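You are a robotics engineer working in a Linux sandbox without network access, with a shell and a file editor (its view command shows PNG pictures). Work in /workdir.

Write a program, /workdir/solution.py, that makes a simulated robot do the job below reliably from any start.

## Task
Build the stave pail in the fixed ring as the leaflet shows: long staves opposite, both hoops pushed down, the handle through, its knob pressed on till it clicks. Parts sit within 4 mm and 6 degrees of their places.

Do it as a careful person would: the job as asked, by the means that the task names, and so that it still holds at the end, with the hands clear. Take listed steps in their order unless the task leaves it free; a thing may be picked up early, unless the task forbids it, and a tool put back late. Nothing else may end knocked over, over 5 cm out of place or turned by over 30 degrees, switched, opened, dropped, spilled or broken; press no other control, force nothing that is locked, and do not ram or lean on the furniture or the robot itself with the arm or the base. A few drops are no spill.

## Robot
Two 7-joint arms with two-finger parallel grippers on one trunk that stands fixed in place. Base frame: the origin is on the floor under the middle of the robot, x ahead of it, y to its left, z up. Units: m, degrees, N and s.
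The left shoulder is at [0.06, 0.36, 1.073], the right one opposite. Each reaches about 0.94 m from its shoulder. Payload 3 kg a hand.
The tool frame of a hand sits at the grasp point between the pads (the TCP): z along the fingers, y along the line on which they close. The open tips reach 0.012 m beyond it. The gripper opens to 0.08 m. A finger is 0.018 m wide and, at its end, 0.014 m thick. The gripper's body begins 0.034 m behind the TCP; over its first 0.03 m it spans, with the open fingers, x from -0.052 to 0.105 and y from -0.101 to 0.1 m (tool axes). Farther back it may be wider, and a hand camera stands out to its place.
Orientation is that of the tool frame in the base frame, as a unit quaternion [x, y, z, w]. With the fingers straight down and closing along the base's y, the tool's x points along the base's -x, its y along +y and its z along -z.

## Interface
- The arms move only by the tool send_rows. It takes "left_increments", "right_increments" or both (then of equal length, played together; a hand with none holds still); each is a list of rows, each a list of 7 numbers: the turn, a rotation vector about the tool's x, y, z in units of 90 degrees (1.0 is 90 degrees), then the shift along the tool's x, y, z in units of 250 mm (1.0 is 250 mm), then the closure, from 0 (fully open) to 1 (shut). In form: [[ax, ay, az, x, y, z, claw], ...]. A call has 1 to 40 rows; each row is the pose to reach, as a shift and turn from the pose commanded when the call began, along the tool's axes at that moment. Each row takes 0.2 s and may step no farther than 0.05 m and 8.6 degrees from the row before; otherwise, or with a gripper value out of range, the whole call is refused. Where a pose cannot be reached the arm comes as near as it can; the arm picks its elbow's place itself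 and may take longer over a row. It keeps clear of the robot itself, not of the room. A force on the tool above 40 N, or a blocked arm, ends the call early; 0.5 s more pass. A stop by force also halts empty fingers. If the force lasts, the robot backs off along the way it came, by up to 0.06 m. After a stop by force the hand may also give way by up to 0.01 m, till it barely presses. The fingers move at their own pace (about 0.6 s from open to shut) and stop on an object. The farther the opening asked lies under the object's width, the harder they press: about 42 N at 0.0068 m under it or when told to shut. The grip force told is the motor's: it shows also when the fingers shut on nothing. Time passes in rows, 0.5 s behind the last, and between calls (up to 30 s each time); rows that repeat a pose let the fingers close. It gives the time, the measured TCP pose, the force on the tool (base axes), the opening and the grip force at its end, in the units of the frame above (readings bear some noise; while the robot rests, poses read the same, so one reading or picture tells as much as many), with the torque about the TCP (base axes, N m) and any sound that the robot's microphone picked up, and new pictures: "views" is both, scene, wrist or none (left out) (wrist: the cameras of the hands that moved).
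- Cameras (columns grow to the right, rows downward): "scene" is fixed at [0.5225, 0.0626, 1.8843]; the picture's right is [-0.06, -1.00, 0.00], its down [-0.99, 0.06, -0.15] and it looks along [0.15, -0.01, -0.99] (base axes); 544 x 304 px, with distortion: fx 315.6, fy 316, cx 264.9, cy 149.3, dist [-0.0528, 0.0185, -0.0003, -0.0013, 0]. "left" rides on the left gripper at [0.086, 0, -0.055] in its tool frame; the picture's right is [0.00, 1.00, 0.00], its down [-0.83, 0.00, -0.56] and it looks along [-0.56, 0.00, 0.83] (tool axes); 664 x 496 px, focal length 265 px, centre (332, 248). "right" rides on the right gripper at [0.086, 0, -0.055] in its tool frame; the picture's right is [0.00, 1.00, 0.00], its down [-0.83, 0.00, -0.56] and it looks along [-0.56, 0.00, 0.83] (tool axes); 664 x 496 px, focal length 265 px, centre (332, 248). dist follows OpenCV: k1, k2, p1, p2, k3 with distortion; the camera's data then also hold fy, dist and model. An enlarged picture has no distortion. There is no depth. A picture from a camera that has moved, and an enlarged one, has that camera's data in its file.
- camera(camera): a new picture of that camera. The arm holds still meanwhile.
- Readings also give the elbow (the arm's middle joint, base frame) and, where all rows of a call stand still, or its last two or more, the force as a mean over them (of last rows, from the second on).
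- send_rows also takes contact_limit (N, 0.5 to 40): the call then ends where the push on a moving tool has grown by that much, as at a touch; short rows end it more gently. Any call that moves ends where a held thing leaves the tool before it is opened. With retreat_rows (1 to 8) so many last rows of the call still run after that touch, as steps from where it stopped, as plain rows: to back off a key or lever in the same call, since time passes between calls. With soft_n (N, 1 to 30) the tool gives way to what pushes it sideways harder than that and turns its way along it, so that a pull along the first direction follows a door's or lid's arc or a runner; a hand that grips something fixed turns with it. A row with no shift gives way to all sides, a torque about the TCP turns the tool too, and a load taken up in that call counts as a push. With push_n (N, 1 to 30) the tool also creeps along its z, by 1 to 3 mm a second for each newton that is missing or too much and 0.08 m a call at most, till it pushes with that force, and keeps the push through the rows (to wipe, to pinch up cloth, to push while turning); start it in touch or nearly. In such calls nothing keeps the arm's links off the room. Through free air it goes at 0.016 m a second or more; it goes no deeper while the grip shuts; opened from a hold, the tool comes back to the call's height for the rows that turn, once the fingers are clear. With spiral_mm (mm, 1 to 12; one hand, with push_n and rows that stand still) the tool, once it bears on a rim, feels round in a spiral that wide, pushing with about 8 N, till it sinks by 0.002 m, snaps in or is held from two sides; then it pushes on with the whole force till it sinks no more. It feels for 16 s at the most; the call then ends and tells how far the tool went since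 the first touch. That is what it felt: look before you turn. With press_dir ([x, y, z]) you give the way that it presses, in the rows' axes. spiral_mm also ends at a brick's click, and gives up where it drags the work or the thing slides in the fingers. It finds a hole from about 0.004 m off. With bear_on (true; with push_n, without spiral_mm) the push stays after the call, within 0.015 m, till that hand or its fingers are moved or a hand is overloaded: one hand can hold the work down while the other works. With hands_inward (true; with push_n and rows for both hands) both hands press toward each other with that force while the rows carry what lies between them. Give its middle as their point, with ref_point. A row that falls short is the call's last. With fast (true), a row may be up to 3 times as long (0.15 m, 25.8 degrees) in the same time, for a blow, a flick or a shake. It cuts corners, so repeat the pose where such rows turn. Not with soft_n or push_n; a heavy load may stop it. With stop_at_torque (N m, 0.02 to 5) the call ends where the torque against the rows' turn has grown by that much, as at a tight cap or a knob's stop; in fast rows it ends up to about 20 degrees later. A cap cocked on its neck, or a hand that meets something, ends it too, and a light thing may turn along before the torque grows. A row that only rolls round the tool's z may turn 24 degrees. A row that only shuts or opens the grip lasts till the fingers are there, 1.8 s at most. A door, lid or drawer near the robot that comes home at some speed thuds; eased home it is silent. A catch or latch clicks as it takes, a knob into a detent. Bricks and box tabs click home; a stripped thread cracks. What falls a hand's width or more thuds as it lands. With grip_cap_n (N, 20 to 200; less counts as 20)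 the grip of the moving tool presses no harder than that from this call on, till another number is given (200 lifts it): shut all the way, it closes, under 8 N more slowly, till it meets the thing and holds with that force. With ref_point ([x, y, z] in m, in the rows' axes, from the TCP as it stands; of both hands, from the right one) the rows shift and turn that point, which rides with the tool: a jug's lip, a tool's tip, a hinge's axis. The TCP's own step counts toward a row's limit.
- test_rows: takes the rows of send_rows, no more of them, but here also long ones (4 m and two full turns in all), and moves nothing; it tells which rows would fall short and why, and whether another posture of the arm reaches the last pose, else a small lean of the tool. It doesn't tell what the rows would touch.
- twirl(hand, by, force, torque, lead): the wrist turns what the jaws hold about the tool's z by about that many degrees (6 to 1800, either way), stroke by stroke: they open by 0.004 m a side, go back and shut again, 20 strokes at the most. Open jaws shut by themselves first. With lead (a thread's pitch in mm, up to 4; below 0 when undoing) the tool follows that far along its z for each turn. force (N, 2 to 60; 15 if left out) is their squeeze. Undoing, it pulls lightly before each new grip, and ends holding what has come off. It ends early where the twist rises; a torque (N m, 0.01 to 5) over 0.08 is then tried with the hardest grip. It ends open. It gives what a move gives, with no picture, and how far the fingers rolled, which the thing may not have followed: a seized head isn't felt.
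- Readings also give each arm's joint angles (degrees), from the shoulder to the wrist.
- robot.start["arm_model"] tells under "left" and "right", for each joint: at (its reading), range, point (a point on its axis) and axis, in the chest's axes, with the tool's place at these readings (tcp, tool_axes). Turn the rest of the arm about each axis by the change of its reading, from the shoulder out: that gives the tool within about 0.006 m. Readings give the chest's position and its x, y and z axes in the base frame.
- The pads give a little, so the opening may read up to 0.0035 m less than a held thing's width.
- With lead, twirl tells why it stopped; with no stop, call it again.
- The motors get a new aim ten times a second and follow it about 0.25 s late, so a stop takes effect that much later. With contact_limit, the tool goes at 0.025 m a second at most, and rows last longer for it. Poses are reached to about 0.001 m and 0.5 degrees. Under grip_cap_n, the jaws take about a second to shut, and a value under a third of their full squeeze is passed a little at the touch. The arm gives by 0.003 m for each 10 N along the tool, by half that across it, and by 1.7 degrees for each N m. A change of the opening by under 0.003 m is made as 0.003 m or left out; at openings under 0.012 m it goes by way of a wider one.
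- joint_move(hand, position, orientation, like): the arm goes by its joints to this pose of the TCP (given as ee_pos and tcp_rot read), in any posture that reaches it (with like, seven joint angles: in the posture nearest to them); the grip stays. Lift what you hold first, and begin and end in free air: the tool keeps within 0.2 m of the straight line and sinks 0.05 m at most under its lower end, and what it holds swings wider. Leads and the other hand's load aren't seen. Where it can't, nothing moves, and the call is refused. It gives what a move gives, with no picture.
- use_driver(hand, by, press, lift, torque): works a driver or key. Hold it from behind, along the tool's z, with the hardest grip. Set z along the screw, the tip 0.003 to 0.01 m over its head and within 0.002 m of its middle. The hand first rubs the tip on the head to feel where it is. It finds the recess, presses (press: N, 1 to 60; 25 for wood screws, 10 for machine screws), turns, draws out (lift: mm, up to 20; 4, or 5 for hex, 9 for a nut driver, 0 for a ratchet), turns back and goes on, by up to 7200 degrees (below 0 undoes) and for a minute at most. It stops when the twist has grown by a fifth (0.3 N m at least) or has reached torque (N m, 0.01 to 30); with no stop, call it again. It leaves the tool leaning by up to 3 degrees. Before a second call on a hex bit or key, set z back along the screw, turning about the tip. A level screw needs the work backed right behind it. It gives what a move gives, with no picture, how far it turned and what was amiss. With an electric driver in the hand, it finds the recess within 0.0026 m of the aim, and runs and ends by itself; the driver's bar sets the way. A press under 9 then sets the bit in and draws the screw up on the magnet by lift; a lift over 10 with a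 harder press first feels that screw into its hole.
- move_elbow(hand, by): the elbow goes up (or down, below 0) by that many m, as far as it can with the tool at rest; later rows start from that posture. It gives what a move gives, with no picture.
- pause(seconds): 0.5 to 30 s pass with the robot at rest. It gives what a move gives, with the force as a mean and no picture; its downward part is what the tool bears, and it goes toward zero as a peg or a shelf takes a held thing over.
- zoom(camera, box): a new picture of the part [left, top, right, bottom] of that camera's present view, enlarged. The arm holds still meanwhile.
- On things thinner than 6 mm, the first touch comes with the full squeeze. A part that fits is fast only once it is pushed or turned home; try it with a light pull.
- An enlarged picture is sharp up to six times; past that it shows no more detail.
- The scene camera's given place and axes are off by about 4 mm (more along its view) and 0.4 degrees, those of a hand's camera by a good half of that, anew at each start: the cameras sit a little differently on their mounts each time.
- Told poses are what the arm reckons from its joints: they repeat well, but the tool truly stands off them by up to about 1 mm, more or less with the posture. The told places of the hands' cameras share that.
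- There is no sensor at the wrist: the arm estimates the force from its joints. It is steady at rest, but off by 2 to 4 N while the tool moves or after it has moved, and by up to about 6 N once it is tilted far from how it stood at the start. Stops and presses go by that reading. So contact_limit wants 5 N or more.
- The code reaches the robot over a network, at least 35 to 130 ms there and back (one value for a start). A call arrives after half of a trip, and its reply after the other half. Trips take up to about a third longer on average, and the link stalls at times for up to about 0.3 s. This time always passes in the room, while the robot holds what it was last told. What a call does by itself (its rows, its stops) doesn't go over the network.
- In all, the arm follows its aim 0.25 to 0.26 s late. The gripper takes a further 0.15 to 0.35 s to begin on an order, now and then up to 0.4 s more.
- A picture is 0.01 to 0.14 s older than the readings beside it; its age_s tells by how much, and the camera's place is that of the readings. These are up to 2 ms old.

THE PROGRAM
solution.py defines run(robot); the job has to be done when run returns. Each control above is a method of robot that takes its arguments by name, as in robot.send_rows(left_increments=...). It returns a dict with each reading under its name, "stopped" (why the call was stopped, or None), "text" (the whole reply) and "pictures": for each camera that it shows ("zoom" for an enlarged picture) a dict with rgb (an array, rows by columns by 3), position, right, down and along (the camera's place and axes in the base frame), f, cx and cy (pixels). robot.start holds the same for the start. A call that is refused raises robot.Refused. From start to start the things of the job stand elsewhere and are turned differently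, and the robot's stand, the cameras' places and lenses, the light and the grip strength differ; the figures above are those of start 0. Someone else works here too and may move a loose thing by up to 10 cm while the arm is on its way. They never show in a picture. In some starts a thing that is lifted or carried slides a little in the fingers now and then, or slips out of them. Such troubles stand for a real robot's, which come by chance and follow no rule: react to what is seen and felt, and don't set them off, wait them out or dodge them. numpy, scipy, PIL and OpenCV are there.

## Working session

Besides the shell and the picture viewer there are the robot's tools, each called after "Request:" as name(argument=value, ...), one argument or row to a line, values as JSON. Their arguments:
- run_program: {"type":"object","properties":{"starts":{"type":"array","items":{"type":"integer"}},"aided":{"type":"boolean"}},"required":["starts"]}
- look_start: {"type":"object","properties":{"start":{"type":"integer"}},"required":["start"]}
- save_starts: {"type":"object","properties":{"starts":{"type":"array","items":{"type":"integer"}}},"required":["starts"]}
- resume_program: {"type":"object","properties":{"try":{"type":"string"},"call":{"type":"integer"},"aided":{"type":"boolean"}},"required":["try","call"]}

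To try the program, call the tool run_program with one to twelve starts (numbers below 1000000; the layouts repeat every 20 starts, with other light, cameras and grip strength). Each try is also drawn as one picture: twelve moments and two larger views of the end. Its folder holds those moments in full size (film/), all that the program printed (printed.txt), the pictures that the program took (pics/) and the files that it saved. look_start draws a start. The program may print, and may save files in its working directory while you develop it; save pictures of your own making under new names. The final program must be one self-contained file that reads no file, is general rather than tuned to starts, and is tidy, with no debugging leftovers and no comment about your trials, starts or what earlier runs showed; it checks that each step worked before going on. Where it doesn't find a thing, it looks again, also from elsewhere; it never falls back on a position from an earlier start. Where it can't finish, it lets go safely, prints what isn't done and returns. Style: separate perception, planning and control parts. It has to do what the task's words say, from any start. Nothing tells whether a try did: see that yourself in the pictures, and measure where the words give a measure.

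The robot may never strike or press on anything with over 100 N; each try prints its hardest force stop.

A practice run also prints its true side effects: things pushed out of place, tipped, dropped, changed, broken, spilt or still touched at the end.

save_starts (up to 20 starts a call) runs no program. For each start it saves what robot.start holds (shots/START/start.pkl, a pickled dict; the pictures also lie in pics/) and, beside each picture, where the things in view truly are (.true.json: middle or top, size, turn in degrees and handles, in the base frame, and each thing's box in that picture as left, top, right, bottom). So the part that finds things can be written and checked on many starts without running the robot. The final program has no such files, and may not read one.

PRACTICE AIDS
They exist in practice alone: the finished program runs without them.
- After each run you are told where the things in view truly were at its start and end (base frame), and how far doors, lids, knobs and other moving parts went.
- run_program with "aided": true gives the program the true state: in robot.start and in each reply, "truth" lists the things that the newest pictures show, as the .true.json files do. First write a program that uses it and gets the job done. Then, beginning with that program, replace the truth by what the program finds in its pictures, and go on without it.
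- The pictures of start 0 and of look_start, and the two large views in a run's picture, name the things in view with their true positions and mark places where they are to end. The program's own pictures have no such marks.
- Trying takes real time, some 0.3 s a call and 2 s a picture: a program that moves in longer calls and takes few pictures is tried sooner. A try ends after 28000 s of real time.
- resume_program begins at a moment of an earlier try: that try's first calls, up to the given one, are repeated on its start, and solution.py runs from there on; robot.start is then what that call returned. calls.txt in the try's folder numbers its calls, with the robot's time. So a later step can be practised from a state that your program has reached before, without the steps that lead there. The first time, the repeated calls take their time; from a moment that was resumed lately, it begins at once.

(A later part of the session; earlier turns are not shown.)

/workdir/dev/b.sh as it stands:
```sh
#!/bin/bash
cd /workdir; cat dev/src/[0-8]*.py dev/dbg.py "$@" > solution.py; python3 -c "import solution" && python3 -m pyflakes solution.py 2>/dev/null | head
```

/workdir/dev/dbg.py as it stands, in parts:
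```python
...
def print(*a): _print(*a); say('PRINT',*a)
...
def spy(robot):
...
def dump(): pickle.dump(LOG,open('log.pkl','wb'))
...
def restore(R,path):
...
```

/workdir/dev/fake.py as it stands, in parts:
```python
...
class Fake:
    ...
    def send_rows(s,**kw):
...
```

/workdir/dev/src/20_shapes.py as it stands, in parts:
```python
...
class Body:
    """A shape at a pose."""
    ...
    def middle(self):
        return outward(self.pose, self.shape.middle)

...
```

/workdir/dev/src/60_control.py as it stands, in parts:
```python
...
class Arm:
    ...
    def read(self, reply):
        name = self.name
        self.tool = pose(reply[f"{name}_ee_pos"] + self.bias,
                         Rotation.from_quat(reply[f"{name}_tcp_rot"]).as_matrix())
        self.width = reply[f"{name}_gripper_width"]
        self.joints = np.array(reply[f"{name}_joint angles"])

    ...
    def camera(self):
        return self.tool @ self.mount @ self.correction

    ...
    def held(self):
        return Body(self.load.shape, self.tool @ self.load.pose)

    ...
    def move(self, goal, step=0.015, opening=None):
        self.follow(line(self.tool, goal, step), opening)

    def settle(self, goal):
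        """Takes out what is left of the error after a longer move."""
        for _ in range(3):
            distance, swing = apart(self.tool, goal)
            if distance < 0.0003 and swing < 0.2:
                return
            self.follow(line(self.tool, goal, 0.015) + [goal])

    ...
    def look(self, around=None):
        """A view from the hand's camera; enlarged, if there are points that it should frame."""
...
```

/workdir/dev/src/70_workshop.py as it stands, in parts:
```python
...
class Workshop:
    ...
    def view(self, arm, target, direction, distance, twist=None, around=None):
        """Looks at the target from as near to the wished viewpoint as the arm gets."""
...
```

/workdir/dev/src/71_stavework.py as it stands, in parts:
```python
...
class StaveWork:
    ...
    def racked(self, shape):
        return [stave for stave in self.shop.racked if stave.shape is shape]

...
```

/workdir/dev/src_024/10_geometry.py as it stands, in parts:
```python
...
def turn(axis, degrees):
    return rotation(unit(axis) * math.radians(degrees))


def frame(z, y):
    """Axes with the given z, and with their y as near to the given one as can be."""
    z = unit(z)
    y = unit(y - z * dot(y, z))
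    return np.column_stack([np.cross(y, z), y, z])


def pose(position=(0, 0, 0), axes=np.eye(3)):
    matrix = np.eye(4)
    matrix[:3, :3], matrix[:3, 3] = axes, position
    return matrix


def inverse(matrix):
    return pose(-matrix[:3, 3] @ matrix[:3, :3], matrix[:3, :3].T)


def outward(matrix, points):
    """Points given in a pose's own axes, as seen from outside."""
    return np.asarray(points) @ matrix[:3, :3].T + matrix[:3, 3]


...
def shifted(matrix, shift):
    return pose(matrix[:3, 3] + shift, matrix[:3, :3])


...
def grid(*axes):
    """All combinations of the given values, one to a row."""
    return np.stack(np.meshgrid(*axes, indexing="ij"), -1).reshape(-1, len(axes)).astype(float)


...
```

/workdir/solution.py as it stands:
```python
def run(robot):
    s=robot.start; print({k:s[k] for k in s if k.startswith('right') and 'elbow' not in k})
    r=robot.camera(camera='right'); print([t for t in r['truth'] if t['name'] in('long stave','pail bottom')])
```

Request:
resume_program(
  try="028_start1",
  call=110,
  aided=true,
)

```text
start 1: the program ran to its end; ended at 146 s after 1 calls; force stops 0; side effects: pail stave0 is still touched; picture: runs/031_start1/film.png
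truly, at the start (base frame, m): long stave middle [0.854, -0.263, 0.843], turned -180.0 degrees; short stave middle [0.785, -0.18, 0.81], turned -180.0 degrees; short stave middle [0.785, -0.097, 0.81], turned -180.0 degrees; short stave middle [0.717, -0.263, 0.81], turned -180.0 degrees; short stave middle [0.717, -0.18, 0.81], turned -180.0 degrees; long stave middle [0.854, -0.097, 0.843], turned -180.0 degrees; short stave middle [0.717, -0.097, 0.81], turned -180.0 degrees; short stave middle [0.649, -0.263, 0.81], turned -180.0 degrees; short stave middle [0.649, -0.18, 0.81], turned -180.0 degrees; short stave middle [0.649, -0.097, 0.81], turned -180.0 degrees; broad hoop middle [0.87, 0.335, 0.749], turned -90.0 degrees; narrow hoop middle [0.688, 0.414, 0.746], turned -86.0 degrees; pail handle middle [0.644, 0.134, 0.758], turned 0.0 degrees; handle knob middle [0.671, 0.014, 0.75], turned -19.0 degrees; pail bottom middle [0.81, 0.1, 0.761], turned -90.0 degrees
truly, at the end (base frame, m): long stave middle [0.81, 0.027, 0.851], turned -90.0 degrees; short stave middle [0.785, -0.18, 0.81], turned -180.0 degrees; short stave middle [0.785, -0.097, 0.81], turned -180.0 degrees; short stave middle [0.717, -0.263, 0.81], turned -180.0 degrees; short stave middle [0.717, -0.18, 0.81], turned -180.0 degrees; long stave middle [0.854, -0.097, 0.843], turned -180.0 degrees; short stave middle [0.717, -0.097, 0.81], turned -180.0 degrees; short stave middle [0.649, -0.263, 0.81], turned -180.0 degrees; short stave middle [0.649, -0.18, 0.81], turned -180.0 degrees; short stave middle [0.649, -0.097, 0.81], turned -180.0 degrees; broad hoop middle [0.87, 0.335, 0.749], turned -90.0 degrees; narrow hoop middle [0.688, 0.414, 0.746], turned -86.0 degrees; pail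 handle middle [0.644, 0.134, 0.758], turned 0.0 degrees; handle knob middle [0.671, 0.014, 0.75], turned -19.0 degrees; pail bottom middle [0.81, 0.1, 0.761], turned -90.0 degrees; leaflet middle [1.095, 0.192, 0.873], turned -84.0 degrees
{'right_ee_pos': [0.8097, 0.0322, 0.923], 'right_tcp_rot': [0.677, -0.672, -0.214, -0.211], 'right_wrist_force': [0.0, 1.4, 1.2], 'right_torque': [-0.06, -0.05, -0.02], 'right_gripper_width': 0.0432, 'right_grasp_force': 41.6, 'right_joint angles': [7.3, 70.7, 36.2, 42.0, -0.6, 60.0, -72.8], "right joints allow a turn about the tool's z of": [200.0, -140.0]}
[{'name': 'long stave', 'centre': [0.81, 0.027, 0.851], 'size': [0.024, 0.051, 0.19], 'yaw': -90.0, 'tilt': 0, 'foot_top_z': [0.756, 0.947]}, {'name': 'long stave', 'centre': [0.854, -0.097, 0.843], 'size': [0.024, 0.051, 0.19], 'yaw': -180.0, 'tilt': 0, 'foot_top_z': [0.748, 0.938]}, {'name': 'pail bottom', 'centre': [0.81, 0.1, 0.761], 'size': [0.15, 0.158, 0.012], 'yaw': -90.0, 'tilt': 0, 'foot_top_z': [0.755, 0.767]}]
```

```bash
cd /workdir; cat > dev/e3.py <<'EOF'
import numpy as np
from scipy.spatial.transform import Rotation as Rot
TRIALS=[(-0.8,-0.001),(-0.5,0),(-1.0,0),(0.4,0),(0.4,.0015),(-.7,.0015),(0.8,0),(-1.5,0),(1.2,0),(-2,0),(2,0),(-2.5,0)]
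def run(robot):
    r=robot.start
    def T(r):
        M=np.eye(4); M[:3,:3]=Rot.from_quat(r['right_tcp_rot']).as_matrix(); M[:3,3]=r['right_ee_pos']; return M
    def go(r,G,claw,n=3):
        S=np.linalg.inv(T(r))@G
        return robot.send_rows(right_increments=[[*(Rot.from_matrix(S[:3,:3]).as_rotvec()/(np.pi/2)),*(S[:3,3]/.25),claw]]*n)
    def tr():
        t=robot.camera(camera='scene')['truth']; s=min((x for x in t if x['name']=='long stave'),key=lambda x:abs(x['centre'][1]-.05)); b=[x for x in t if x['name']=='pail bottom']
        return s['centre'],s['tilt'],s['foot_top_z'],b and b[0]['centre']
    for lean,dz in TRIALS:
        home=T(r); P=np.array([.81,.021,.763]); R=Rot.from_rotvec([np.radians(lean),0,0]).as_matrix()
        G=np.eye(4); G[:3,:3]=R@home[:3,:3]; G[:3,3]=P+R@(home[:3,3]-P)+[0,0,dz]
        r=go(r,G,1); a=tr(); f=r['right_wrist_force']; p=r['right_ee_pos']
        r=go(r,T(r),0.1); robot.pause(seconds=1); b=tr()
        print(lean,dz,p,f,a[:3],'->',b)
        if b[1]>5: break
        H=home.copy(); H[:3,3]=[.8097,.0340,.922]; r=go(r,H,0.1); r=go(r,T(r),1)
EOF
cp dev/e3.py solution.py
```

```text
(no output)
```

Request:
resume_program(
  try="028_start1",
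  call=110,
  aided=true,
)

```text
start 1: the program ran to its end; ended at 165 s after 19 calls; force stops 0; side effects: none; picture: runs/032_start1/film.png
truly, at the start (base frame, m): long stave middle [0.854, -0.263, 0.843], turned -180.0 degrees; short stave middle [0.785, -0.18, 0.81], turned -180.0 degrees; short stave middle [0.785, -0.097, 0.81], turned -180.0 degrees; short stave middle [0.717, -0.263, 0.81], turned -180.0 degrees; short stave middle [0.717, -0.18, 0.81], turned -180.0 degrees; long stave middle [0.854, -0.097, 0.843], turned -180.0 degrees; short stave middle [0.717, -0.097, 0.81], turned -180.0 degrees; short stave middle [0.649, -0.263, 0.81], turned -180.0 degrees; short stave middle [0.649, -0.18, 0.81], turned -180.0 degrees; short stave middle [0.649, -0.097, 0.81], turned -180.0 degrees; broad hoop middle [0.87, 0.335, 0.749], turned -90.0 degrees; narrow hoop middle [0.688, 0.414, 0.746], turned -86.0 degrees; pail handle middle [0.644, 0.134, 0.758], turned 0.0 degrees; handle knob middle [0.671, 0.014, 0.75], turned -19.0 degrees; pail bottom middle [0.81, 0.1, 0.761], turned -90.0 degrees
truly, at the end (base frame, m): long stave middle [0.81, 0.12, 0.776], turned -90.0 degrees; short stave middle [0.785, -0.18, 0.81], turned -180.0 degrees; short stave middle [0.785, -0.097, 0.81], turned -180.0 degrees; short stave middle [0.717, -0.263, 0.81], turned -180.0 degrees; short stave middle [0.717, -0.18, 0.81], turned -180.0 degrees; long stave middle [0.854, -0.097, 0.843], turned -180.0 degrees; short stave middle [0.717, -0.097, 0.81], turned -180.0 degrees; short stave middle [0.649, -0.263, 0.81], turned -180.0 degrees; short stave middle [0.649, -0.18, 0.81], turned -180.0 degrees; short stave middle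 [0.649, -0.097, 0.81], turned -180.0 degrees; broad hoop middle [0.87, 0.335, 0.749], turned -90.0 degrees; narrow hoop middle [0.688, 0.414, 0.746], turned -86.0 degrees; pail handle middle [0.644, 0.134, 0.758], turned 0.0 degrees; handle knob middle [0.671, 0.014, 0.75], turned -19.0 degrees; pail bottom middle [0.81, 0.102, 0.761], turned -90.0 degrees; leaflet middle [1.095, 0.192, 0.873], turned -84.0 degrees
-0.8 -0.001 [0.8098, 0.0343, 0.9216] [1.0, 0.8, 2.3] ([0.81, 0.028, 0.85], 0, [0.755, 0.945]) -> ([0.81, 0.03, 0.85], 2, [0.755, 0.945], [0.81, 0.1, 0.761])
-0.5 0 [0.8095, 0.0351, 0.922] [0.5, 0.9, 1.6] ([0.81, 0.031, 0.85], 2, [0.755, 0.945]) -> ([0.81, 0.031, 0.85], 2, [0.755, 0.945], [0.81, 0.1, 0.761])
-1.0 0 [0.8096, 0.0369, 0.9217] [1.3, 0.0, 3.6] ([0.809, 0.033, 0.85], 3, [0.754, 0.946]) -> ([0.81, 0.12, 0.776], 86, [0.757, 0.796], [0.81, 0.102, 0.761])
```

```bash
cd /workdir; ls runs; for r in runs/02[2-7]*; do echo $r; grep -h -E "\->" $r/dbg.txt $r/printed.txt 2>/dev/null | head -4 | cut -c1-200; done
```

```text
002_start16
003_start10
004_start16
005_start16
006_start16
007_start1
007_start2
007_start3
007_start4
007_start5
007_start6
008_start10
008_start11
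008_start12
008_start13
008_start2
008_start7
008_start8
008_start9
009_start16
010_start1
011_start1
012_start1
013_start1
014_start1
015_start1
016_start1
017_start1
018_start1
019_start1
020_start1
021_start2
022_start2
023_start3
023_start4
023_start5
023_start9
024_start1
025_start1
026_start1
027_start1
028_start1
029_start1
030_start1
031_start1
032_start1
runs/022_start2
runs/023_start3
runs/023_start4
runs/023_start5
runs/023_start9
runs/024_start1
[115]    -> l-90 r72 z0 t0
[155]    -> l-90 r72 z0 t0 | l90 r72 z0 t0
[185]    -> l-91 r72 z0 t0 | l90 r72 z0 t0 | s-54 r73 z0 t0
[255]    -> l-92 r72 z0 t0 | s-18 r73 z0 t0 | l90 r73 z0 t0 | s-57 r74 z0 t0
runs/025_start1
runs/026_start1
runs/027_start1
```

```bash
cd /workdir; for r in runs/009* runs/01* runs/020*; do echo $r $(wc -l < $r/calls.txt); grep -h -i -E "long|l-?90|l9|l-9" $r/printed.txt 2>/dev/null | head -5 | cut -c1-260; done; grep -v "^\[[0-9]*\] *$" runs/024_start1/dbg.txt | sed -n 1,30p | cut -c1-200
```

```text
runs/009_start16 29
long1 
long2 
runs/010_start1 33
long1 l az-91 r71.0 z0.755 t0 y-90 | B [0.81, 0.101, 0.761] -90.0
left go [0.81   0.1666 0.926 ] err 10.0mm 0.2deg F [2.1 0.3 1.9] w 0.0425 q [-5.8 54.2 12.9 68.7 59.6 70.4 63.3] stopped in row 7 (left hand): the force on the tool changed by as much as was asked; the commanded pose now lies on the row's line, as far along as
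long2 l az-91 r71.0 z0.755 t0 y-90 | l az92 r72.0 z0.755 t0 y90 | B [0.81, 0.101, 0.761] -90.0
runs/011_start1 10
runs/012_start1 33
runs/013_start1 60
runs/014_start1 67
runs/015_start1 68
runs/016_start1 293
runs/017_start1 331
runs/018_start1 372
[('long stave', [0.811, 0.028, 0.85], 0, -89.0), ('long stave', [0.811, 0.172, 0.85], 0, 89.0), ('pail handle', [0.812, 0.269, 0.92], 90, -1.0)]
0.15 [0.8 1.9 1.4] [('long stave', [0.811, 0.027, 0.85], 0, -89.0), ('long stave', [0.811, 0.17, 0.85], 2, 89.0), ('pail handle', [0.812, 0.254, 0.92], 90, -1.0)]
0.13 [-0.8  1.5  2.5] [('long stave', [0.811, 0.028, 0.85], 0, -89.0), ('long stave', [0.811, 0.169, 0.85], 2, 90.0), ('pail handle', [0.812, 0.234, 0.92], 90, -1.0)]
0.04 [0.9 0.  1.3] [('long stave', [0.811, 0.028, 0.85], 0, -89.0), ('long stave', [0.811, 0.17, 0.85], 1, 90.0), ('pail handle', [0.812, 0.143, 0.92], 90, -1.0)]
0.02 [ 1.5  2.1 -0.1] [('long stave', [0.811, 0.026, 0.85], 1, -90.0), ('long stave', [0.811, 0.171, 0.85], 0, 90.0), ('pail handle', [0.812, 0.123, 0.92], 90, -1.0)]
runs/019_start1 373
[('long stave', [0.811, 0.028, 0.85], 0, -89.0), ('long stave', [0.811, 0.172, 0.85], 0, 89.0), ('pail handle', [0.811, 0.269, 0.918], 90, 1.0)]
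0.15 [-0.5  0.9  1. ] [('long stave', [0.811, 0.028, 0.85], 0, -89.0), ('long stave', [0.811, 0.171, 0.85], 1, 89.0), ('pail handle', [0.811, 0.254, 0.919], 90, 1.0)]
0.13 [-0.9  0.2  0.7] [('long stave', [0.811, 0.028, 0.85], 0, -89.0), ('long stave', [0.811, 0.171, 0.85], 1, 89.0), ('pail handle', [0.811, 0.234, 0.919], 90, 1.0)]
0.04 [ 1.9 -0.3  0.4] [('long stave', [0.811, 0.028, 0.85], 0, -89.0), ('long stave', [0.811, 0.171, 0.85], 1, 89.0), ('pail handle', [0.812, 0.143, 0.919], 90, 0.0)]
0.02 [0.8 0.3 1.7] [('long stave', [0.811, 0.027, 0.85], 1, -89.0), ('long stave', [0.811, 0.172, 0.85], 0, 89.0), ('pail handle', [0.812, 0.124, 0.919], 90, -1.0)]
runs/020_start1 402
[89] survey [809.9  99.3 754.5] [ 1.1 -1.2  0.5] [[ 715.8  648.1  648.3  716.1  715.9  648.1  783.7  783.6  853.4  853.4]
 [-263.9 -263.6 -180.7  -97.5 -180.9  -97.7  -98.3 -180.8  -98.  -263.7]]
[89] === seat -90
[95] refind_racked lean 0.1 sway 0.1 foot [-0.9  0.1  0.4] sup 0.75 vs truth [ 0.1 -0.7 -0.1] tilt 0/0.1
[100] refind_held shift [-1.2  1.4  0.1] turn [ 0.2 -0.1 -0.4] foot [-1.4  0.3  0.3] sup 0.80 vs truth [ 0.3 -0.4 -0.1] tilt 0/0.4
[105] refind_held shift [-1.2  0.4  1.1] turn [ 0.1 -0.1  0.3] foot [-1.3  0.7  1.2] sup 0.88 vs truth [ 0.4  0.2 -0.5] tilt 0/0.4
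[107] refind_held shift [-0.  -0.   0.1] turn [0.1 0.1 0.2] foot [ 0.3  0.1 -0.1] sup 0.89 vs truth [ 0.4  0.6 -0.7] tilt 0/0.2
[114] refind_seated lean 0.1 sway -0.1 foot [-0.5  0.1  0.3] sup 0.83 vs truth [-0.1 -0.2 -0.2] tilt 0/0.1
[115]    -> l-90 r72 z0 t0
[115] === seat 90
[127] refind_racked lean 0.1 sway -0.1 foot [-1.  -1.3  0.7] sup 0.72 vs truth [0.2 0.1 0.3] tilt 0/0.2
[132] refind_held shift [ 2.3  0.4 -0.3] turn [-0.6 -0.1 -0. ] foot [ 2.2  1.1 -0.6] sup 0.74 vs truth [-0.1  0.2  1.1] tilt 0/0.4
[139] refind_held shift [ 1.8  0.2 -0.5] turn [-0.2  0.2  0.3] foot [ 2.  -0.5  0. ] sup 0.71 vs truth [ 0.9 -0.3  2.4] tilt 1/0.6
[141] refind_held shift [ 1.5  0.3 -0.8] turn [ 0.2 -0.2  0. ] foot [ 1.3  0.1 -1.3] sup 0.77 vs truth [-0.1  0.8  3.7] tilt 1/0.4
[147] refind_held shift [-1.2  0.1  0.2] turn [-0.2  0.3  0.1] foot [-0.9 -0.   1.1] sup 0.72 vs truth [ 0.1 -0.4  3.5] tilt 0/0.6
[154] refind_seated lean 0.3 sway -0.1 foot [ 0.  -0.   1.4] sup 0.77 vs truth [ 0.1 -0.2  0.9] tilt 0/0.3
[155]    -> l-90 r72 z0 t0 | l90 r72 z0 t0
[155] === seat -54
[163] refind_racked lean 0.1 sway -0.1 foot [-0.1 -1.9  0.7] sup 0.86 vs truth [-0.9  1.   0.8] tilt 0/0.1
[168] refind_held shift [ 1.   0.1 -2.4] turn [-0.3 -1.   1. ] foot [-1.   1.1 -1.9] sup 0.76 vs truth [0.5 2.  1.8] tilt 0/1.1
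[173] refind_held shift [ 0.7 -0.4 -0.4] turn [-0.1 -0.2  0. ] foot [ 0.4 -0.2 -0.3] sup 0.83 vs truth [-2.  -1.2  2.1] tilt 10/10.5
[175] refind_held shift [ 0.5 -0.1  0.1] turn [0.1 0.4 0.1] foot [ 1.3 -0.2 -0.1] sup 0.44 vs truth [-2.6 -2.   2. ] tilt 6/5.9
[184] refind_seated lean -0.4 sway -0.3 foot [-0.6 -1.8  3.8] sup 0.91 vs truth [-1.9 -1.6  3.8] tilt 0/0.5
[185]    -> l-91 r72 z0 t0 | l90 r72 z0 t0 | s-54 r73 z0 t0
[185] === seat -18
[196] refind_racked lean 0.1 sway 0.0 foot [-0.4  0.9  0.3] sup 0.81 vs truth [-0.9 -2.2  0.5] tilt 0/0.1
[201] refind_held shift [ 1.   0.6 -1.1] turn [ 0.2 -1.3 -0.1] foot [-1.7  0.2 -1.1] sup 0.80 vs truth [-0.5 -1.8  0.5] tilt 0/1.3
[206] refind_held shift [ 0.3  0.2 -0.4] turn [-0.  -0.   0.4] foot [ 0.2  0.2 -0.4] sup 0.81 vs truth [-0.4 -2.3  1.4] tilt 1/0.0
[208] refind_held shift [ 0.2 -0.2 -1.6] turn [0.  0.3 0. ] foot [ 0.8 -0.2 -1.6] sup 0.79 vs truth [-0.5 -2.2  2.9] tilt 1/0.2
[221] refind_racked lean 0.0 sway 0.0 foot [0.6 0.  0.4] sup 0.78 vs truth [-0.5 -1.7  0.5] tilt 0/0.0
```

```bash
cd /workdir; cat > dev/e3.py <<'EOF'
import numpy as np
from scipy.spatial.transform import Rotation as Rot
TRIALS=[(-0.3,-0.001),(0,0),(0,0.001),(0,-0.001),(0,0.002),(0.3,0),(-0.3,0),(.6,0),(-.6,0),(1.0,0),(1.5,0),(2,0),(3,0),(-1,0)]
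def run(robot):
    r=robot.start
    def T(r):
        M=np.eye(4); M[:3,:3]=Rot.from_quat(r['right_tcp_rot']).as_matrix(); M[:3,3]=r['right_ee_pos']; return M
    def go(r,G,claw,n=3):
        S=np.linalg.inv(T(r))@G
        return robot.send_rows(right_increments=[[*(Rot.from_matrix(S[:3,:3]).as_rotvec()/(np.pi/2)),*(S[:3,3]/.25),claw]]*n)
    def tr():
        t=robot.camera(camera='scene')['truth']; s=min((x for x in t if x['name']=='long stave'),key=lambda x:abs(x['centre'][1]-.05)); b=[x for x in t if x['name']=='pail bottom']
        return round(s['centre'][1]*1e3),s['tilt'],round(s['foot_top_z'][0]*1e3),b and round(b[0]['centre'][1]*1e3)
    H=None
    for lean,dz in TRIALS:
        home=T(r); P=np.array([.81,.021,.763]); R=Rot.from_rotvec([np.radians(lean),0,0]).as_matrix()
        G=np.eye(4); G[:3,:3]=R@home[:3,:3]; G[:3,3]=P+R@(home[:3,3]-P)+[0,0,dz]
        r=go(r,G,1); a=tr(); f=r['right_wrist_force']; p=r['right_ee_pos']
        if H is None: H=T(r)
        r=go(r,T(r),0.1); robot.pause(seconds=1); b=tr()
        print(lean,dz,p,f,a,'->',b)
        if b[1]>5: break
        r=go(r,H,0.1); r=go(r,T(r),1); print('    ',r['right_ee_pos'],tr())
EOF
cp dev/e3.py solution.py
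```

```text
(no output)
```

Request:
resume_program(
  try="028_start1",
  call=110,
  aided=true,
)

```text
start 1: the program ran to its end; ended at 158 s after 13 calls; force stops 0; side effects: none; picture: runs/033_start1/film.png
truly, at the start (base frame, m): long stave middle [0.854, -0.263, 0.843], turned -180.0 degrees; short stave middle [0.785, -0.18, 0.81], turned -180.0 degrees; short stave middle [0.785, -0.097, 0.81], turned -180.0 degrees; short stave middle [0.717, -0.263, 0.81], turned -180.0 degrees; short stave middle [0.717, -0.18, 0.81], turned -180.0 degrees; long stave middle [0.854, -0.097, 0.843], turned -180.0 degrees; short stave middle [0.717, -0.097, 0.81], turned -180.0 degrees; short stave middle [0.649, -0.263, 0.81], turned -180.0 degrees; short stave middle [0.649, -0.18, 0.81], turned -180.0 degrees; short stave middle [0.649, -0.097, 0.81], turned -180.0 degrees; broad hoop middle [0.87, 0.335, 0.749], turned -90.0 degrees; narrow hoop middle [0.688, 0.414, 0.746], turned -86.0 degrees; pail handle middle [0.644, 0.134, 0.758], turned 0.0 degrees; handle knob middle [0.671, 0.014, 0.75], turned -19.0 degrees; pail bottom middle [0.81, 0.1, 0.761], turned -90.0 degrees
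truly, at the end (base frame, m): long stave middle [0.81, 0.12, 0.776], turned -90.0 degrees; short stave middle [0.785, -0.18, 0.81], turned -180.0 degrees; short stave middle [0.785, -0.097, 0.81], turned -180.0 degrees; short stave middle [0.717, -0.263, 0.81], turned -180.0 degrees; short stave middle [0.717, -0.18, 0.81], turned -180.0 degrees; long stave middle [0.854, -0.097, 0.843], turned -180.0 degrees; short stave middle [0.717, -0.097, 0.81], turned -180.0 degrees; short stave middle [0.649, -0.263, 0.81], turned -180.0 degrees; short stave middle [0.649, -0.18, 0.81], turned -180.0 degrees; short stave middle [0.649, -0.097, 0.81], turned -180.0 degrees; broad hoop middle [0.87, 0.335, 0.749], turned -90.0 degrees; narrow hoop middle [0.688, 0.414, 0.746], turned -86.0 degrees; pail handle middle [0.644, 0.134, 0.758], turned 0.0 degrees; handle knob middle [0.671, 0.014, 0.75], turned -19.0 degrees; pail bottom middle [0.81, 0.102, 0.761], turned -90.0 degrees; leaflet middle [1.095, 0.192, 0.873], turned -84.0 degrees
-0.3 -0.001 [0.8096, 0.0327, 0.9216] [0.8, 0.4, 1.2] (27, 0, 755, 100) -> (32, 3, 755, 100)
     [0.8096, 0.0328, 0.9217] (32, 3, 755, 100)
0 0 [0.8096, 0.0328, 0.9217] [0.9, 0.4, 1.5] (32, 3, 755, 100) -> (120, 86, 757, 102)
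```

```bash
cd /workdir; cat dev/src/40_routes.py; cat dev/lib.py
```

```text
# ======================================================================================
# Planning: what an arm can reach, and its ways through free air
# ======================================================================================

DOWN = frame(-Z, Y)


def poses_of(coordinates):
    """Tool poses from rows of (x, y, z, tilt about x, tilt about y, yaw from DOWN)."""
    coordinates = np.atleast_2d(coordinates)
    tilts = Rotation.from_rotvec(coordinates[:, 3:] * [1, 1, 0])
    yaws = Rotation.from_rotvec(coordinates[:, 3:] * [0, 0, 1])
    poses = np.tile(np.eye(4), (len(coordinates), 1, 1))
    poses[:, :3, :3] = (tilts * yaws).as_matrix() @ DOWN
    poses[:, :3, 3] = coordinates[:, :3]
    return poses


def effort(first, second):
    """The length of a way between coordinates, with turns counted in."""
    return np.linalg.norm((second - first) * [1, 1, 1, 0.25, 0.25, 0.2], axis=-1)


class Kinematics:
    """One arm's reach with its elbow up. Its twist is the hand's turn on the wrist, in degrees."""

    def __init__(self, model, chest):
        points = outward(chest, model["point"])
        axes = np.array(model["axis"]) @ chest[:3, :3].T
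        self.first_tool = chest @ pose(model["tcp"], frame(*np.array(model["tool_axes"])[[2, 1]]))
        self.shoulder = points[0]
        self.upper_arm = np.linalg.norm(points[3] - points[0])
        self.forearm = np.linalg.norm(points[4] - points[3])
        self.crook = math.acos(abs(unit(points[4] - points[3]) @ unit(axes[4])))
        wrist = inward(self.first_tool, points[5])
        self.behind, self.aside = -wrist[2], math.hypot(*wrist[:2])
        self.sense = -np.sign(axes[6] @ self.first_tool[:3, 2])
        self.twist_zero = azimuth(wrist) - self.sense * model["at"][6]
        self.twist_range = np.sort(self.twist_at(np.array(model["range"][6])))

    def twist_at(self, last_joint):
        return self.twist_zero + self.sense * last_joint

    def spare(self, tools):
        """How much farther the arm could stretch."""
        way = tools[..., :3, 3] - self.shoulder
        along = dot(way, tools[..., :3, 2])
        across = np.sqrt(np.maximum(dot(way, way) - along ** 2, 0))
        return self.upper_arm + self.forearm - np.hypot(along - self.behind, across - self.aside)

    def wrist_angles(self, tools):
        """The twist, the bend between forearm and hand, and that bend's roll from downward."""
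        z = tools[..., :3, 2]
        stem = tools[..., :3, 3] - self.behind * z - self.shoulder
        forearm = unit(stem)
        for _ in range(3):
            side = -unit(forearm - z * dot(forearm, z)[..., None])
            wrist = stem + self.aside * side
            length = np.linalg.norm(wrist, axis=-1)
            cosine = (self.forearm ** 2 + length ** 2 - self.upper_arm ** 2) / (2 * self.forearm * length)
            dip = (np.arccos(np.clip(cosine, -1, 1)) + self.crook)[..., None]
            ahead = unit(wrist)
            forearm = ahead * np.cos(dip) - unit(Z - ahead * ahead[..., 2:]) * np.sin(dip)
        twist = np.degrees(np.arctan2(dot(side, tools[..., :3, 1]), dot(side, tools[..., :3, 0])))
        roll = angle(np.cross(forearm, z), np.cross(forearm, -Z))
        return wrapped(twist, self.twist_range.mean()), angle(forearm, z), roll

    def twist_room(self, tools):
        """Degrees left to the end of the twist, with what a swing of the elbow adds."""
        twist = self.wrist_angles(tools)[0]
        swing = np.interp(self.spare(tools), [0.0, 0.03], [-4.0, 10.0])
        return np.minimum(twist - self.twist_range[0], self.twist_range[1] - twist) + swing

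    def ease(self, tools):
        """Above zero where the arm is neither stretched, twisted to its end nor straight at the wrist."""
        _, bend, roll = self.wrist_angles(tools)
        return np.min([(self.spare(tools) - 0.002) / 0.002, self.twist_room(tools) / 3,
                       (bend - 20) / 20, (130 - roll) / 20], axis=0)

    def coordinates(self, tool, twist=None):
        """The inverse of poses_of, with the yaw counted the way that the wrist can go."""
        tilt = unit(np.cross(-Z, tool[:3, 2])) * math.radians(angle(-Z, tool[:3, 2]))
        yaw = azimuth((rotation(-tilt) @ tool[:3, :3] @ DOWN.T)[:, 0])
        leaning = [np.r_[tool[:3, 3], share * tilt[:2], math.radians(yaw)] for share in np.linspace(0, 1, 8)]
        twists = self.wrist_angles(poses_of(leaning))[0]
        by_tilt = wrapped(np.diff(twists)).sum()
        upright = (twists[-1] if twist is None else twist) - by_tilt
        yaw = wrapped(yaw, upright + azimuth(tool[:3, 3] - self.shoulder))
        return np.r_[tool[:3, 3], tilt[:2], math.radians(yaw)]


class Relief:
    """The heights of all that stands above a floor, grown by a clearance."""

    CELL, CORNER, CELLS = 0.004, np.array([0.0, -1.0]), (400, 500)

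    def __init__(self, floor, points, clearance=0.012):
        heights = np.full(self.CELLS, floor, np.float32)
        np.maximum.at(heights, self._cells(points), points[:, 2])
        size = 2 * round(clearance / self.CELL) + 1
        disc = cv2.getStructuringElement(cv2.MORPH_ELLIPSE, (size, size))
        self.heights = cv2.dilate(heights, disc) + 0.008

    def _cells(self, points):
        cells = np.rint((points[..., :2] - self.CORNER) / self.CELL).astype(int)
        cells = np.clip(cells, 0, np.array(self.CELLS) - 1)
        return cells[..., 0], cells[..., 1]

    def clears(self, tools, cloud):
        """Whether a cloud that rides on the tool stays above everything, for each pose."""
        points = cloud @ np.swapaxes(tools[..., :3, :3], -1, -2) + tools[..., None, :3, 3]
        return (points[..., 2] > self.heights[self._cells(points)]).all(axis=-1)


class Router:
    """Finds ways and viewpoints for a hand with all that it carries."""

    def __init__(self, kinematics, relief, cloud):
        self.kinematics, self.relief, self.cloud = kinematics, relief, cloud
        self.random = np.random.default_rng(0)

    def admits(self, tools):
        return (self.kinematics.ease(tools) > 0) & self.relief.clears(tools, self.cloud)

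    def _is_open(self, start, goal):
        count = max(2, math.ceil(effort(start, goal) / 0.012))
        tools = poses_of(np.linspace(start, goal, count + 1))
        ease, twists = self.kinematics.ease(tools), self.kinematics.wrist_angles(tools)[0]
        return (ease.min() >= min(0, ease[0], ease[-1]) and np.abs(np.diff(twists)).max() < 30
                and self.relief.clears(tools[1:-1], self.cloud).all())

    def _corners(self, start, goal):
        if self._is_open(start, goal):
            return []
        lifted = grid([0], [0], np.arange(0.02, 0.25, 0.02), [0], [0], [0])
        for spread in (0.5, 1.0, 2.0):
            shares = np.repeat(self.random.choice([0, 0, 0.25, 0.5, 0.75, 1, 1], (900, 2)), 3, axis=1)
            noise = self.random.normal(size=(900, 6)) * [0.05, 0.05, 0.05, 0.15, 0.15, 0.3]
            vias = start + shares * (goal - start) + spread * (noise + [0, 0, 0.04, 0, 0, 0])
            vias = vias[self.admits(poses_of(vias))]
            vias = vias[np.argsort(effort(start, vias) + effort(vias, goal))][:200]
            vias = sorted([*vias, *(via for via in np.r_[start + lifted, goal + lifted]
                                    if self.admits(poses_of(via))[0])],
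                          key=lambda via: effort(start, via) + effort(via, goal))
            firsts, lasts = [], []
            for via in vias:
                from_start, to_goal = self._is_open(start, via), self._is_open(via, goal)
                if from_start and to_goal:
                    return [via]
                firsts += [via] * int(from_start)
                lasts += [via] * int(to_goal)
            pairs = sorted(itertools.product(firsts[:25], lasts[:25]),
                           key=lambda p: effort(start, p[0]) + effort(*p) + effort(p[1], goal))
            for pair in pairs[:250]:
                if self._is_open(*pair):
                    return list(pair)
        raise Trouble("there is no free way for the hand")

    def route(self, start, twist, goal):
        """The poses of a free way, spaced as rows."""
        ends = [self.kinematics.coordinates(start, twist), self.kinematics.coordinates(goal)]
        corners = [ends[0], *self._corners(*ends), ends[1]]
        poses = []
        for first, second in zip(corners, corners[1:]):
            way = second - first
            count = math.ceil(max(np.linalg.norm(way[:3]) / 0.04,
                                  (np.linalg.norm(way[3:5]) + abs(way[5])) / math.radians(8), 1))
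            poses += list(poses_of(np.linspace(first, second, count + 1)[1:]))
        return poses

    def viewpoint(self, mount, target, direction, distance, twist, bearing=Z):
        """The free tool pose that comes nearest to the wish.

        The camera is to stand at that distance and in that direction from the target, and to see
        it along `bearing` in its own axes.
        """
        count = 6000
        directions = unit(unit(direction) + self.random.normal(size=(count, 3))
                          * self.random.choice([0.03, 0.15, 0.4], (count, 1)))
        distances = distance * np.exp(self.random.choice([-0.15, 0, 0, 0.15, 0.3, 0.5], count))
        sides = unit(np.cross(directions, self.random.normal(size=(count, 3))))
        cameras = np.tile(np.eye(4), (count, 1, 1))
        cameras[:, :3, :3] = (np.stack([np.cross(directions, sides), sides, -directions], axis=-1)
                              @ frame(bearing, Y).T)
        cameras[:, :3, 3] = target + directions * distances[:, None]
        tools = cameras @ inverse(mount)
        twists, bends, rolls = self.kinematics.wrist_angles(tools)
        costs = ((angle(directions, direction) / 15) ** 2 + (np.log(distances / distance) / 0.25) ** 2
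                 + ((twists - twist) / 50) ** 2)
        easy = ((self.kinematics.spare(tools) > 0.008) & (self.kinematics.twist_room(tools) > 20)
                & (bends > 35) & (bends < 140) & (rolls < 70))
        for tool in tools[easy][np.argsort(costs[easy])]:
            if self.relief.clears(shifted(tool, -0.01 * Z), self.cloud):
                return tool
        raise Trouble("the camera cannot get a look at it")


import glob,pickle,sys,time,json
exec(''.join(open(f).read() for f in sorted(glob.glob('/workdir/dev/src/[0-9]*.py'))))
from PIL import Image
np.set_printoptions(precision=2,suppress=True,linewidth=200)
def data(n): return pickle.load(open(sorted(glob.glob(f'/workdir/runs/*_start{n}/data.pkl'))[-1],'rb'))
def mkview(d,corr=np.eye(4)):
    if d['pic']['rgb'].ndim<3: d['pic']['rgb']=cv2.imdecode(d['pic']['rgb'],1)
    corr=d['cam'] if 'cam' in d else camera_pose(d['pic'])@corr
    v=View(d['pic'],corr,Body(finger_shape(d['width']),d['tool']) if 'tool' in d else None); v.rgb=d['pic']['rgb']; return v
def draw(v,bodies,others=(),k=1):
    im=cv2.cvtColor(v.lab,cv2.COLOR_Lab2RGB); im=cv2.resize((im*255).astype(np.uint8),None,fx=k,fy=k,interpolation=cv2.INTER_CUBIC)
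    for b in bodies:
        i=v.edges_of(b,[o for o in [*bodies,*others] if o is not b])
        if len(i):
            for p in (v.normals_of(b,i)[0]+.5)*k-.5: cv2.circle(im,(int(p[0]*16),int(p[1]*16)),10,(255,0,255),-1,cv2.LINE_AA,4)
    return im
def sheet(ims,cols=2,w=None):
    if w: ims=[cv2.resize(i,(w,int(i.shape[0]*w/i.shape[1])),interpolation=cv2.INTER_AREA) for i in ims]
    H=max(i.shape[0] for i in ims); W=max(i.shape[1] for i in ims); out=np.zeros((H*((len(ims)+cols-1)//cols),W*cols,3),np.uint8)
    for k,i in enumerate(ims): out[k//cols*H:k//cols*H+i.shape[0],k%cols*W:k%cols*W+i.shape[1]]=i
    Image.fromarray(out).save('/workdir/pics/m.png')
PAIL=pose([.81,.1,.755])
def rackb(x,y): return Body(LONG_STAVE if x>.8 else SHORT_STAVE,pose([x+(0.0706 if x>.8 else 0.0728),y,0.748],turn(Z,180)))
def calibrated(D):
    out={}
    for arm in('left','right'):
        P,C=calibrate([mkview(d) for d in D['views'] if d['tag']=='cal' and d['arm']==arm],PAIL); out[arm]=(PAIL[:3,3]-P[:3,3],C)
    def mk(d):
        b,C=out[d['arm']]; v=mkview(d,C); v.pose[:3,3]+=b; return v
    return mk
```

```bash
cd /workdir; cat >> dev/dbg.py <<'EOF'
def rejoin(robot,path):
    R=spy(robot); shop=restore(R,path)
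    for a in shop.arms: a.read(robot.start)
    return R,shop
def shot(v,name): cv2.imwrite(name,cv2.imdecode(v.rec['pic']['rgb'],1)[...,::-1])
EOF
cat > dev/e4.py <<'EOF'
def run(robot):
    R,shop=rejoin(robot,'/workdir/runs/028_start1/state_0.pkl'); a,l=shop.right,shop.left
    st=min([s for s in shop.racked if s.shape is LONG_STAVE],key=lambda s:s.middle[1]); shop.racked.remove(st)
    a.opening=0; P=shop.pail@pose(axes=turn(Z,-90)); a.load=Body(LONG_STAVE,inverse(a.tool)@shifted(P,[0,-.001,.001]))
    a.move(shifted(a.tool,[0,0,.05])); a.move(shifted(a.tool,[-0.02,0.04,.07]))
    foot=outward(a.held().pose,FOOT); recs=[]
    out=a.held().pose[:3,0]
    for d in (turn(Z,18)@-X,-X,turn(Z,-18)@-X):
        v=shop.view(l,foot,d,0.11,0,foot+grid((-.025,.025),(-.018,.018),(-.014,.025))); shot(v,'s%d.png'%len(recs)); recs.append(v.rec)
    pickle.dump((recs,a.held().pose),open('v.pkl','wb'))
EOF
dev/b.sh dev/e4.py
```

```text
(no output)
```

Request:
resume_program(
  try="028_start1",
  call=110,
  aided=true,
)

```text
start 1: the program crashed; ended at 150 s after 2 calls; force stops 0; side effects: pail stave0 is still touched; picture: runs/034_start1/film.png
truly, at the start (base frame, m): long stave middle [0.854, -0.263, 0.843], turned -180.0 degrees; short stave middle [0.785, -0.18, 0.81], turned -180.0 degrees; short stave middle [0.785, -0.097, 0.81], turned -180.0 degrees; short stave middle [0.717, -0.263, 0.81], turned -180.0 degrees; short stave middle [0.717, -0.18, 0.81], turned -180.0 degrees; long stave middle [0.854, -0.097, 0.843], turned -180.0 degrees; short stave middle [0.717, -0.097, 0.81], turned -180.0 degrees; short stave middle [0.649, -0.263, 0.81], turned -180.0 degrees; short stave middle [0.649, -0.18, 0.81], turned -180.0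 degrees; short stave middle [0.649, -0.097, 0.81], turned -180.0 degrees; broad hoop middle [0.87, 0.335, 0.749], turned -90.0 degrees; narrow hoop middle [0.688, 0.414, 0.746], turned -86.0 degrees; pail handle middle [0.644, 0.134, 0.758], turned 0.0 degrees; handle knob middle [0.671, 0.014, 0.75], turned -19.0 degrees; pail bottom middle [0.81, 0.1, 0.761], turned -90.0 degrees
truly, at the end (base frame, m): long stave middle [0.789, 0.066, 0.971], turned -90.0 degrees; short stave middle [0.785, -0.18, 0.81], turned -180.0 degrees; short stave middle [0.785, -0.097, 0.81], turned -180.0 degrees; short stave middle [0.717, -0.263, 0.81], turned -180.0 degrees; short stave middle [0.717, -0.18, 0.81], turned -180.0 degrees; long stave middle [0.854, -0.097, 0.843], turned -180.0 degrees; short stave middle [0.717, -0.097, 0.81], turned -180.0 degrees; short stave middle [0.649, -0.263, 0.81], turned -180.0 degrees; short stave middle [0.649, -0.18, 0.81], turned -180.0 degrees; short stave middle [0.649, -0.097, 0.81], turned -180.0 degrees; broad hoop middle [0.87, 0.335, 0.749], turned -90.0 degrees; narrow hoop middle [0.688, 0.414, 0.746], turned -86.0 degrees; pail handle middle [0.644, 0.134, 0.758], turned 0.0 degrees; handle knob middle [0.671, 0.014, 0.75], turned -19.0 degrees; pail bottom middle [0.81, 0.1, 0.761], turned -90.0 degrees; leaflet middle [1.095, 0.192, 0.873], turned -84.0 degrees
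Traceback (most recent call last):
  File "solution.py", line 2326, in run
    v=shop.view(l,foot,d,0.11,0,foot+grid((-.025,.025),(-.018,.018),(-.014,.025))); shot(v,'s%d.png'%len(recs)); recs.append(v.rec)
  File "solution.py", line 1579, in view
    self.travel(arm, self.router(arm).viewpoint(arm.mount, target, direction, distance, twist))
                     ~~~~~~~~~~~~~~~~~~~~~~~~~~^^^^^^^^^^^^^^^^^^^^^^^^^^^^^^^^^^^^^^^^^^^^^^^
  File "solution.py", line 1041, in viewpoint
    raise Trouble("the camera cannot get a look at it")
<run_path>.Trouble: the camera cannot get a look at it
```

```bash
cd /workdir; cat > dev/e4.py <<'EOF'
def run(robot):
    R,shop=rejoin(robot,'/workdir/runs/028_start1/state_0.pkl'); a,l=shop.right,shop.left
    a.opening=0; P=shop.pail@pose(axes=turn(Z,-90)); a.load=Body(LONG_STAVE,inverse(a.tool)@shifted(P,[0,-.001,.001]))
    a.move(shifted(a.tool,[0,0,.05])); a.move(shifted(a.tool,[-0.02,0.0,.07]))
    foot=outward(a.held().pose,FOOT); recs=[]
    for yaw in (18,0,-18):
        d=turn(Z,yaw)@X; cam=pose(foot-0.15*d,frame(d,-Z)); T=cam@inverse(l.mount)
        l.move(shifted(T,-0.08*X),0.04); l.move(T,0.03); l.settle(T)
        v=l.look(foot+grid((-.02,.02),(-.012,.012),(-.012,.02))); shot(v,'s%d.png'%len(recs)); recs.append(v.rec)
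    pickle.dump((recs,a.held().pose),open('v.pkl','wb'))
EOF
dev/b.sh dev/e4.py
```

```text
(no output)
```

Request:
resume_program(
  try="028_start1",
  call=110,
  aided=true,
)

```text
start 1: the program crashed; ended at 157 s after 4 calls; force stops 1, the hardest at 64 N; side effects: pail stave0 is still touched; pail stave9 is still touched; picture: runs/035_start1/film.png
truly, at the start (base frame, m): long stave middle [0.854, -0.263, 0.843], turned -180.0 degrees; short stave middle [0.785, -0.18, 0.81], turned -180.0 degrees; short stave middle [0.785, -0.097, 0.81], turned -180.0 degrees; short stave middle [0.717, -0.263, 0.81], turned -180.0 degrees; short stave middle [0.717, -0.18, 0.81], turned -180.0 degrees; long stave middle [0.854, -0.097, 0.843], turned -180.0 degrees; short stave middle [0.717, -0.097, 0.81], turned -180.0 degrees; short stave middle [0.649, -0.263, 0.81], turned -180.0 degrees; short stave middle [0.649, -0.18, 0.81], turned -180.0 degrees; short stave middle [0.649, -0.097, 0.81], turned -180.0 degrees; broad hoop middle [0.87, 0.335, 0.749], turned -90.0 degrees; narrow hoop middle [0.688, 0.414, 0.746], turned -86.0 degrees; pail handle middle [0.644, 0.134, 0.758], turned 0.0 degrees; handle knob middle [0.671, 0.014, 0.75], turned -19.0 degrees; pail bottom middle [0.81, 0.1, 0.761], turned -90.0 degrees
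truly, at the end (base frame, m): long stave middle [0.789, 0.025, 0.971], turned -90.0 degrees; short stave middle [0.785, -0.18, 0.81], turned -180.0 degrees; short stave middle [0.785, -0.097, 0.81], turned -180.0 degrees; short stave middle [0.717, -0.263, 0.81], turned -180.0 degrees; short stave middle [0.717, -0.18, 0.81], turned -180.0 degrees; long stave middle [0.854, -0.097, 0.843], turned -180.0 degrees; short stave middle [0.717, -0.097, 0.81], turned -180.0 degrees; short stave middle [0.649, -0.263, 0.81], turned -180.0 degrees; short stave middle [0.649, -0.18, 0.81], turned -180.0 degrees; short stave middle [0.654, -0.098, 0.811], turned 180.0 degrees; broad hoop middle [0.87, 0.335, 0.749], turned -90.0 degrees; narrow hoop middle [0.688, 0.414, 0.746], turned -86.0 degrees; pail handle middle [0.644, 0.134, 0.758], turned 0.0 degrees; handle knob middle [0.671, 0.014, 0.75], turned -19.0 degrees; pail bottom middle [0.81, 0.1, 0.761], turned -90.0 degrees; leaflet middle [1.095, 0.192, 0.873], turned -84.0 degrees
Traceback (most recent call last):
  File "solution.py", line 2325, in run
    l.move(shifted(T,-0.08*X),0.04); l.move(T,0.03); l.settle(T)
    ~~~~~~^^^^^^^^^^^^^^^^^^^^^^^^^
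  File "solution.py", line 1440, in move
    self.follow(line(self.tool, goal, step), opening)
    ~~~~~~~~~~~^^^^^^^^^^^^^^^^^^^^^^^^^^^^^^^^^^^^^^
  File "solution.py", line 1433, in follow
    raise Trouble(f"the {self.name} arm was stopped: {stop}")
<run_path>.Trouble: the left arm was stopped: stopped in row 5 (left hand): the force on the tool passed its limit at 64 N (the readings are from after the stop); the commanded pose is now the measured one
```

```bash
cd /workdir; sed -i 's/\[-0.02,0.0,.07\]/[-0.04,0.06,.17]/; s/for yaw in (18,0,-18)/for yaw in (-18,0,18)/; s/l.move(shifted(T,-0.08\*X),0.04); l.move(T,0.03)/l.move(shifted(T,-0.05*X),0.04); l.move(T,0.03)/' dev/e4.py; dev/b.sh dev/e4.py
```

```text
(no output)
```

Request:
resume_program(
  try="028_start1",
  call=110,
  aided=true,
)

```text
start 1: the program crashed; ended at 150 s after 2 calls; force stops 0; side effects: pail stave0 is still touched; picture: runs/036_start1/film.png
truly, at the start (base frame, m): long stave middle [0.854, -0.263, 0.843], turned -180.0 degrees; short stave middle [0.785, -0.18, 0.81], turned -180.0 degrees; short stave middle [0.785, -0.097, 0.81], turned -180.0 degrees; short stave middle [0.717, -0.263, 0.81], turned -180.0 degrees; short stave middle [0.717, -0.18, 0.81], turned -180.0 degrees; long stave middle [0.854, -0.097, 0.843], turned -180.0 degrees; short stave middle [0.717, -0.097, 0.81], turned -180.0 degrees; short stave middle [0.649, -0.263, 0.81], turned -180.0 degrees; short stave middle [0.649, -0.18, 0.81], turned -180.0 degrees; short stave middle [0.649, -0.097, 0.81], turned -180.0 degrees; broad hoop middle [0.87, 0.335, 0.749], turned -90.0 degrees; narrow hoop middle [0.688, 0.414, 0.746], turned -86.0 degrees; pail handle middle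 [0.644, 0.134, 0.758], turned 0.0 degrees; handle knob middle [0.671, 0.014, 0.75], turned -19.0 degrees; pail bottom middle [0.81, 0.1, 0.761], turned -90.0 degrees
truly, at the end (base frame, m): long stave middle [0.783, 0.062, 1.005], turned -90.0 degrees; short stave middle [0.785, -0.18, 0.81], turned -180.0 degrees; short stave middle [0.785, -0.097, 0.81], turned -180.0 degrees; short stave middle [0.717, -0.263, 0.81], turned -180.0 degrees; short stave middle [0.717, -0.18, 0.81], turned -180.0 degrees; long stave middle [0.854, -0.097, 0.843], turned -180.0 degrees; short stave middle [0.717, -0.097, 0.81], turned -180.0 degrees; short stave middle [0.649, -0.263, 0.81], turned -180.0 degrees; short stave middle [0.649, -0.18, 0.81], turned -180.0 degrees; short stave middle [0.649, -0.097, 0.81], turned -180.0 degrees; broad hoop middle [0.87, 0.335, 0.749], turned -90.0 degrees; narrow hoop middle [0.688, 0.414, 0.746], turned -86.0 degrees; pail handle middle [0.644, 0.134, 0.758], turned 0.0 degrees; handle knob middle [0.671, 0.014, 0.75], turned -19.0 degrees; pail bottom middle [0.81, 0.1, 0.761], turned -90.0 degrees; leaflet middle [1.095, 0.192, 0.873], turned -84.0 degrees
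Traceback (most recent call last):
  File "solution.py", line 2321, in run
    a.move(shifted(a.tool,[0,0,.05])); a.move(shifted(a.tool,[-0.04,0.06,.17]))
                                       ~~~~~~^^^^^^^^^^^^^^^^^^^^^^^^^^^^^^^^^^
  File "solution.py", line 1440, in move
    self.follow(line(self.tool, goal, step), opening)
    ~~~~~~~~~~~^^^^^^^^^^^^^^^^^^^^^^^^^^^^^^^^^^^^^^
  File "solution.py", line 1431, in follow
    stop = self._send(part)["stopped"]
           ~~~~~~~~~~^^^^^^
  File "solution.py", line 1412, in _send
    raise Trouble(f"the {self.name} arm fell short")
<run_path>.Trouble: the right arm fell short
```

```bash
cd /workdir; sed -i 's/\[-0.04,0.06,.17\]/[-0.12,0.05,.11]/' dev/e4.py; dev/b.sh dev/e4.py
```

```text
(no output)
```

Request:
resume_program(
  try="028_start1",
  call=110,
  aided=true,
)

```text
start 1: the program ran to its end; ended at 173 s after 21 calls; force stops 0; side effects: pail stave0 is still touched; picture: runs/037_start1/film.png
truly, at the start (base frame, m): long stave middle [0.854, -0.263, 0.843], turned -180.0 degrees; short stave middle [0.785, -0.18, 0.81], turned -180.0 degrees; short stave middle [0.785, -0.097, 0.81], turned -180.0 degrees; short stave middle [0.717, -0.263, 0.81], turned -180.0 degrees; short stave middle [0.717, -0.18, 0.81], turned -180.0 degrees; long stave middle [0.854, -0.097, 0.843], turned -180.0 degrees; short stave middle [0.717, -0.097, 0.81], turned -180.0 degrees; short stave middle [0.649, -0.263, 0.81], turned -180.0 degrees; short stave middle [0.649, -0.18, 0.81], turned -180.0 degrees; short stave middle [0.649, -0.097, 0.81], turned -180.0 degrees; broad hoop middle [0.87, 0.335, 0.749], turned -90.0 degrees; narrow hoop middle [0.688, 0.414, 0.746], turned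 -86.0 degrees; pail handle middle [0.644, 0.134, 0.758], turned 0.0 degrees; handle knob middle [0.671, 0.014, 0.75], turned -19.0 degrees; pail bottom middle [0.81, 0.1, 0.761], turned -90.0 degrees
truly, at the end (base frame, m): long stave middle [0.689, 0.076, 1.011], turned -90.0 degrees; short stave middle [0.785, -0.18, 0.81], turned -180.0 degrees; short stave middle [0.785, -0.097, 0.81], turned -180.0 degrees; short stave middle [0.717, -0.263, 0.81], turned -180.0 degrees; short stave middle [0.717, -0.18, 0.81], turned -180.0 degrees; long stave middle [0.854, -0.097, 0.843], turned -180.0 degrees; short stave middle [0.717, -0.097, 0.81], turned -180.0 degrees; short stave middle [0.649, -0.263, 0.81], turned -180.0 degrees; short stave middle [0.649, -0.18, 0.81], turned -180.0 degrees; short stave middle [0.649, -0.097, 0.81], turned -180.0 degrees; broad hoop middle [0.87, 0.335, 0.749], turned -90.0 degrees; narrow hoop middle [0.688, 0.414, 0.746], turned -86.0 degrees; pail handle middle [0.644, 0.134, 0.758], turned 0.0 degrees; handle knob middle [0.671, 0.014, 0.75], turned -19.0 degrees; pail bottom middle [0.81, 0.1, 0.761], turned -90.0 degrees
```

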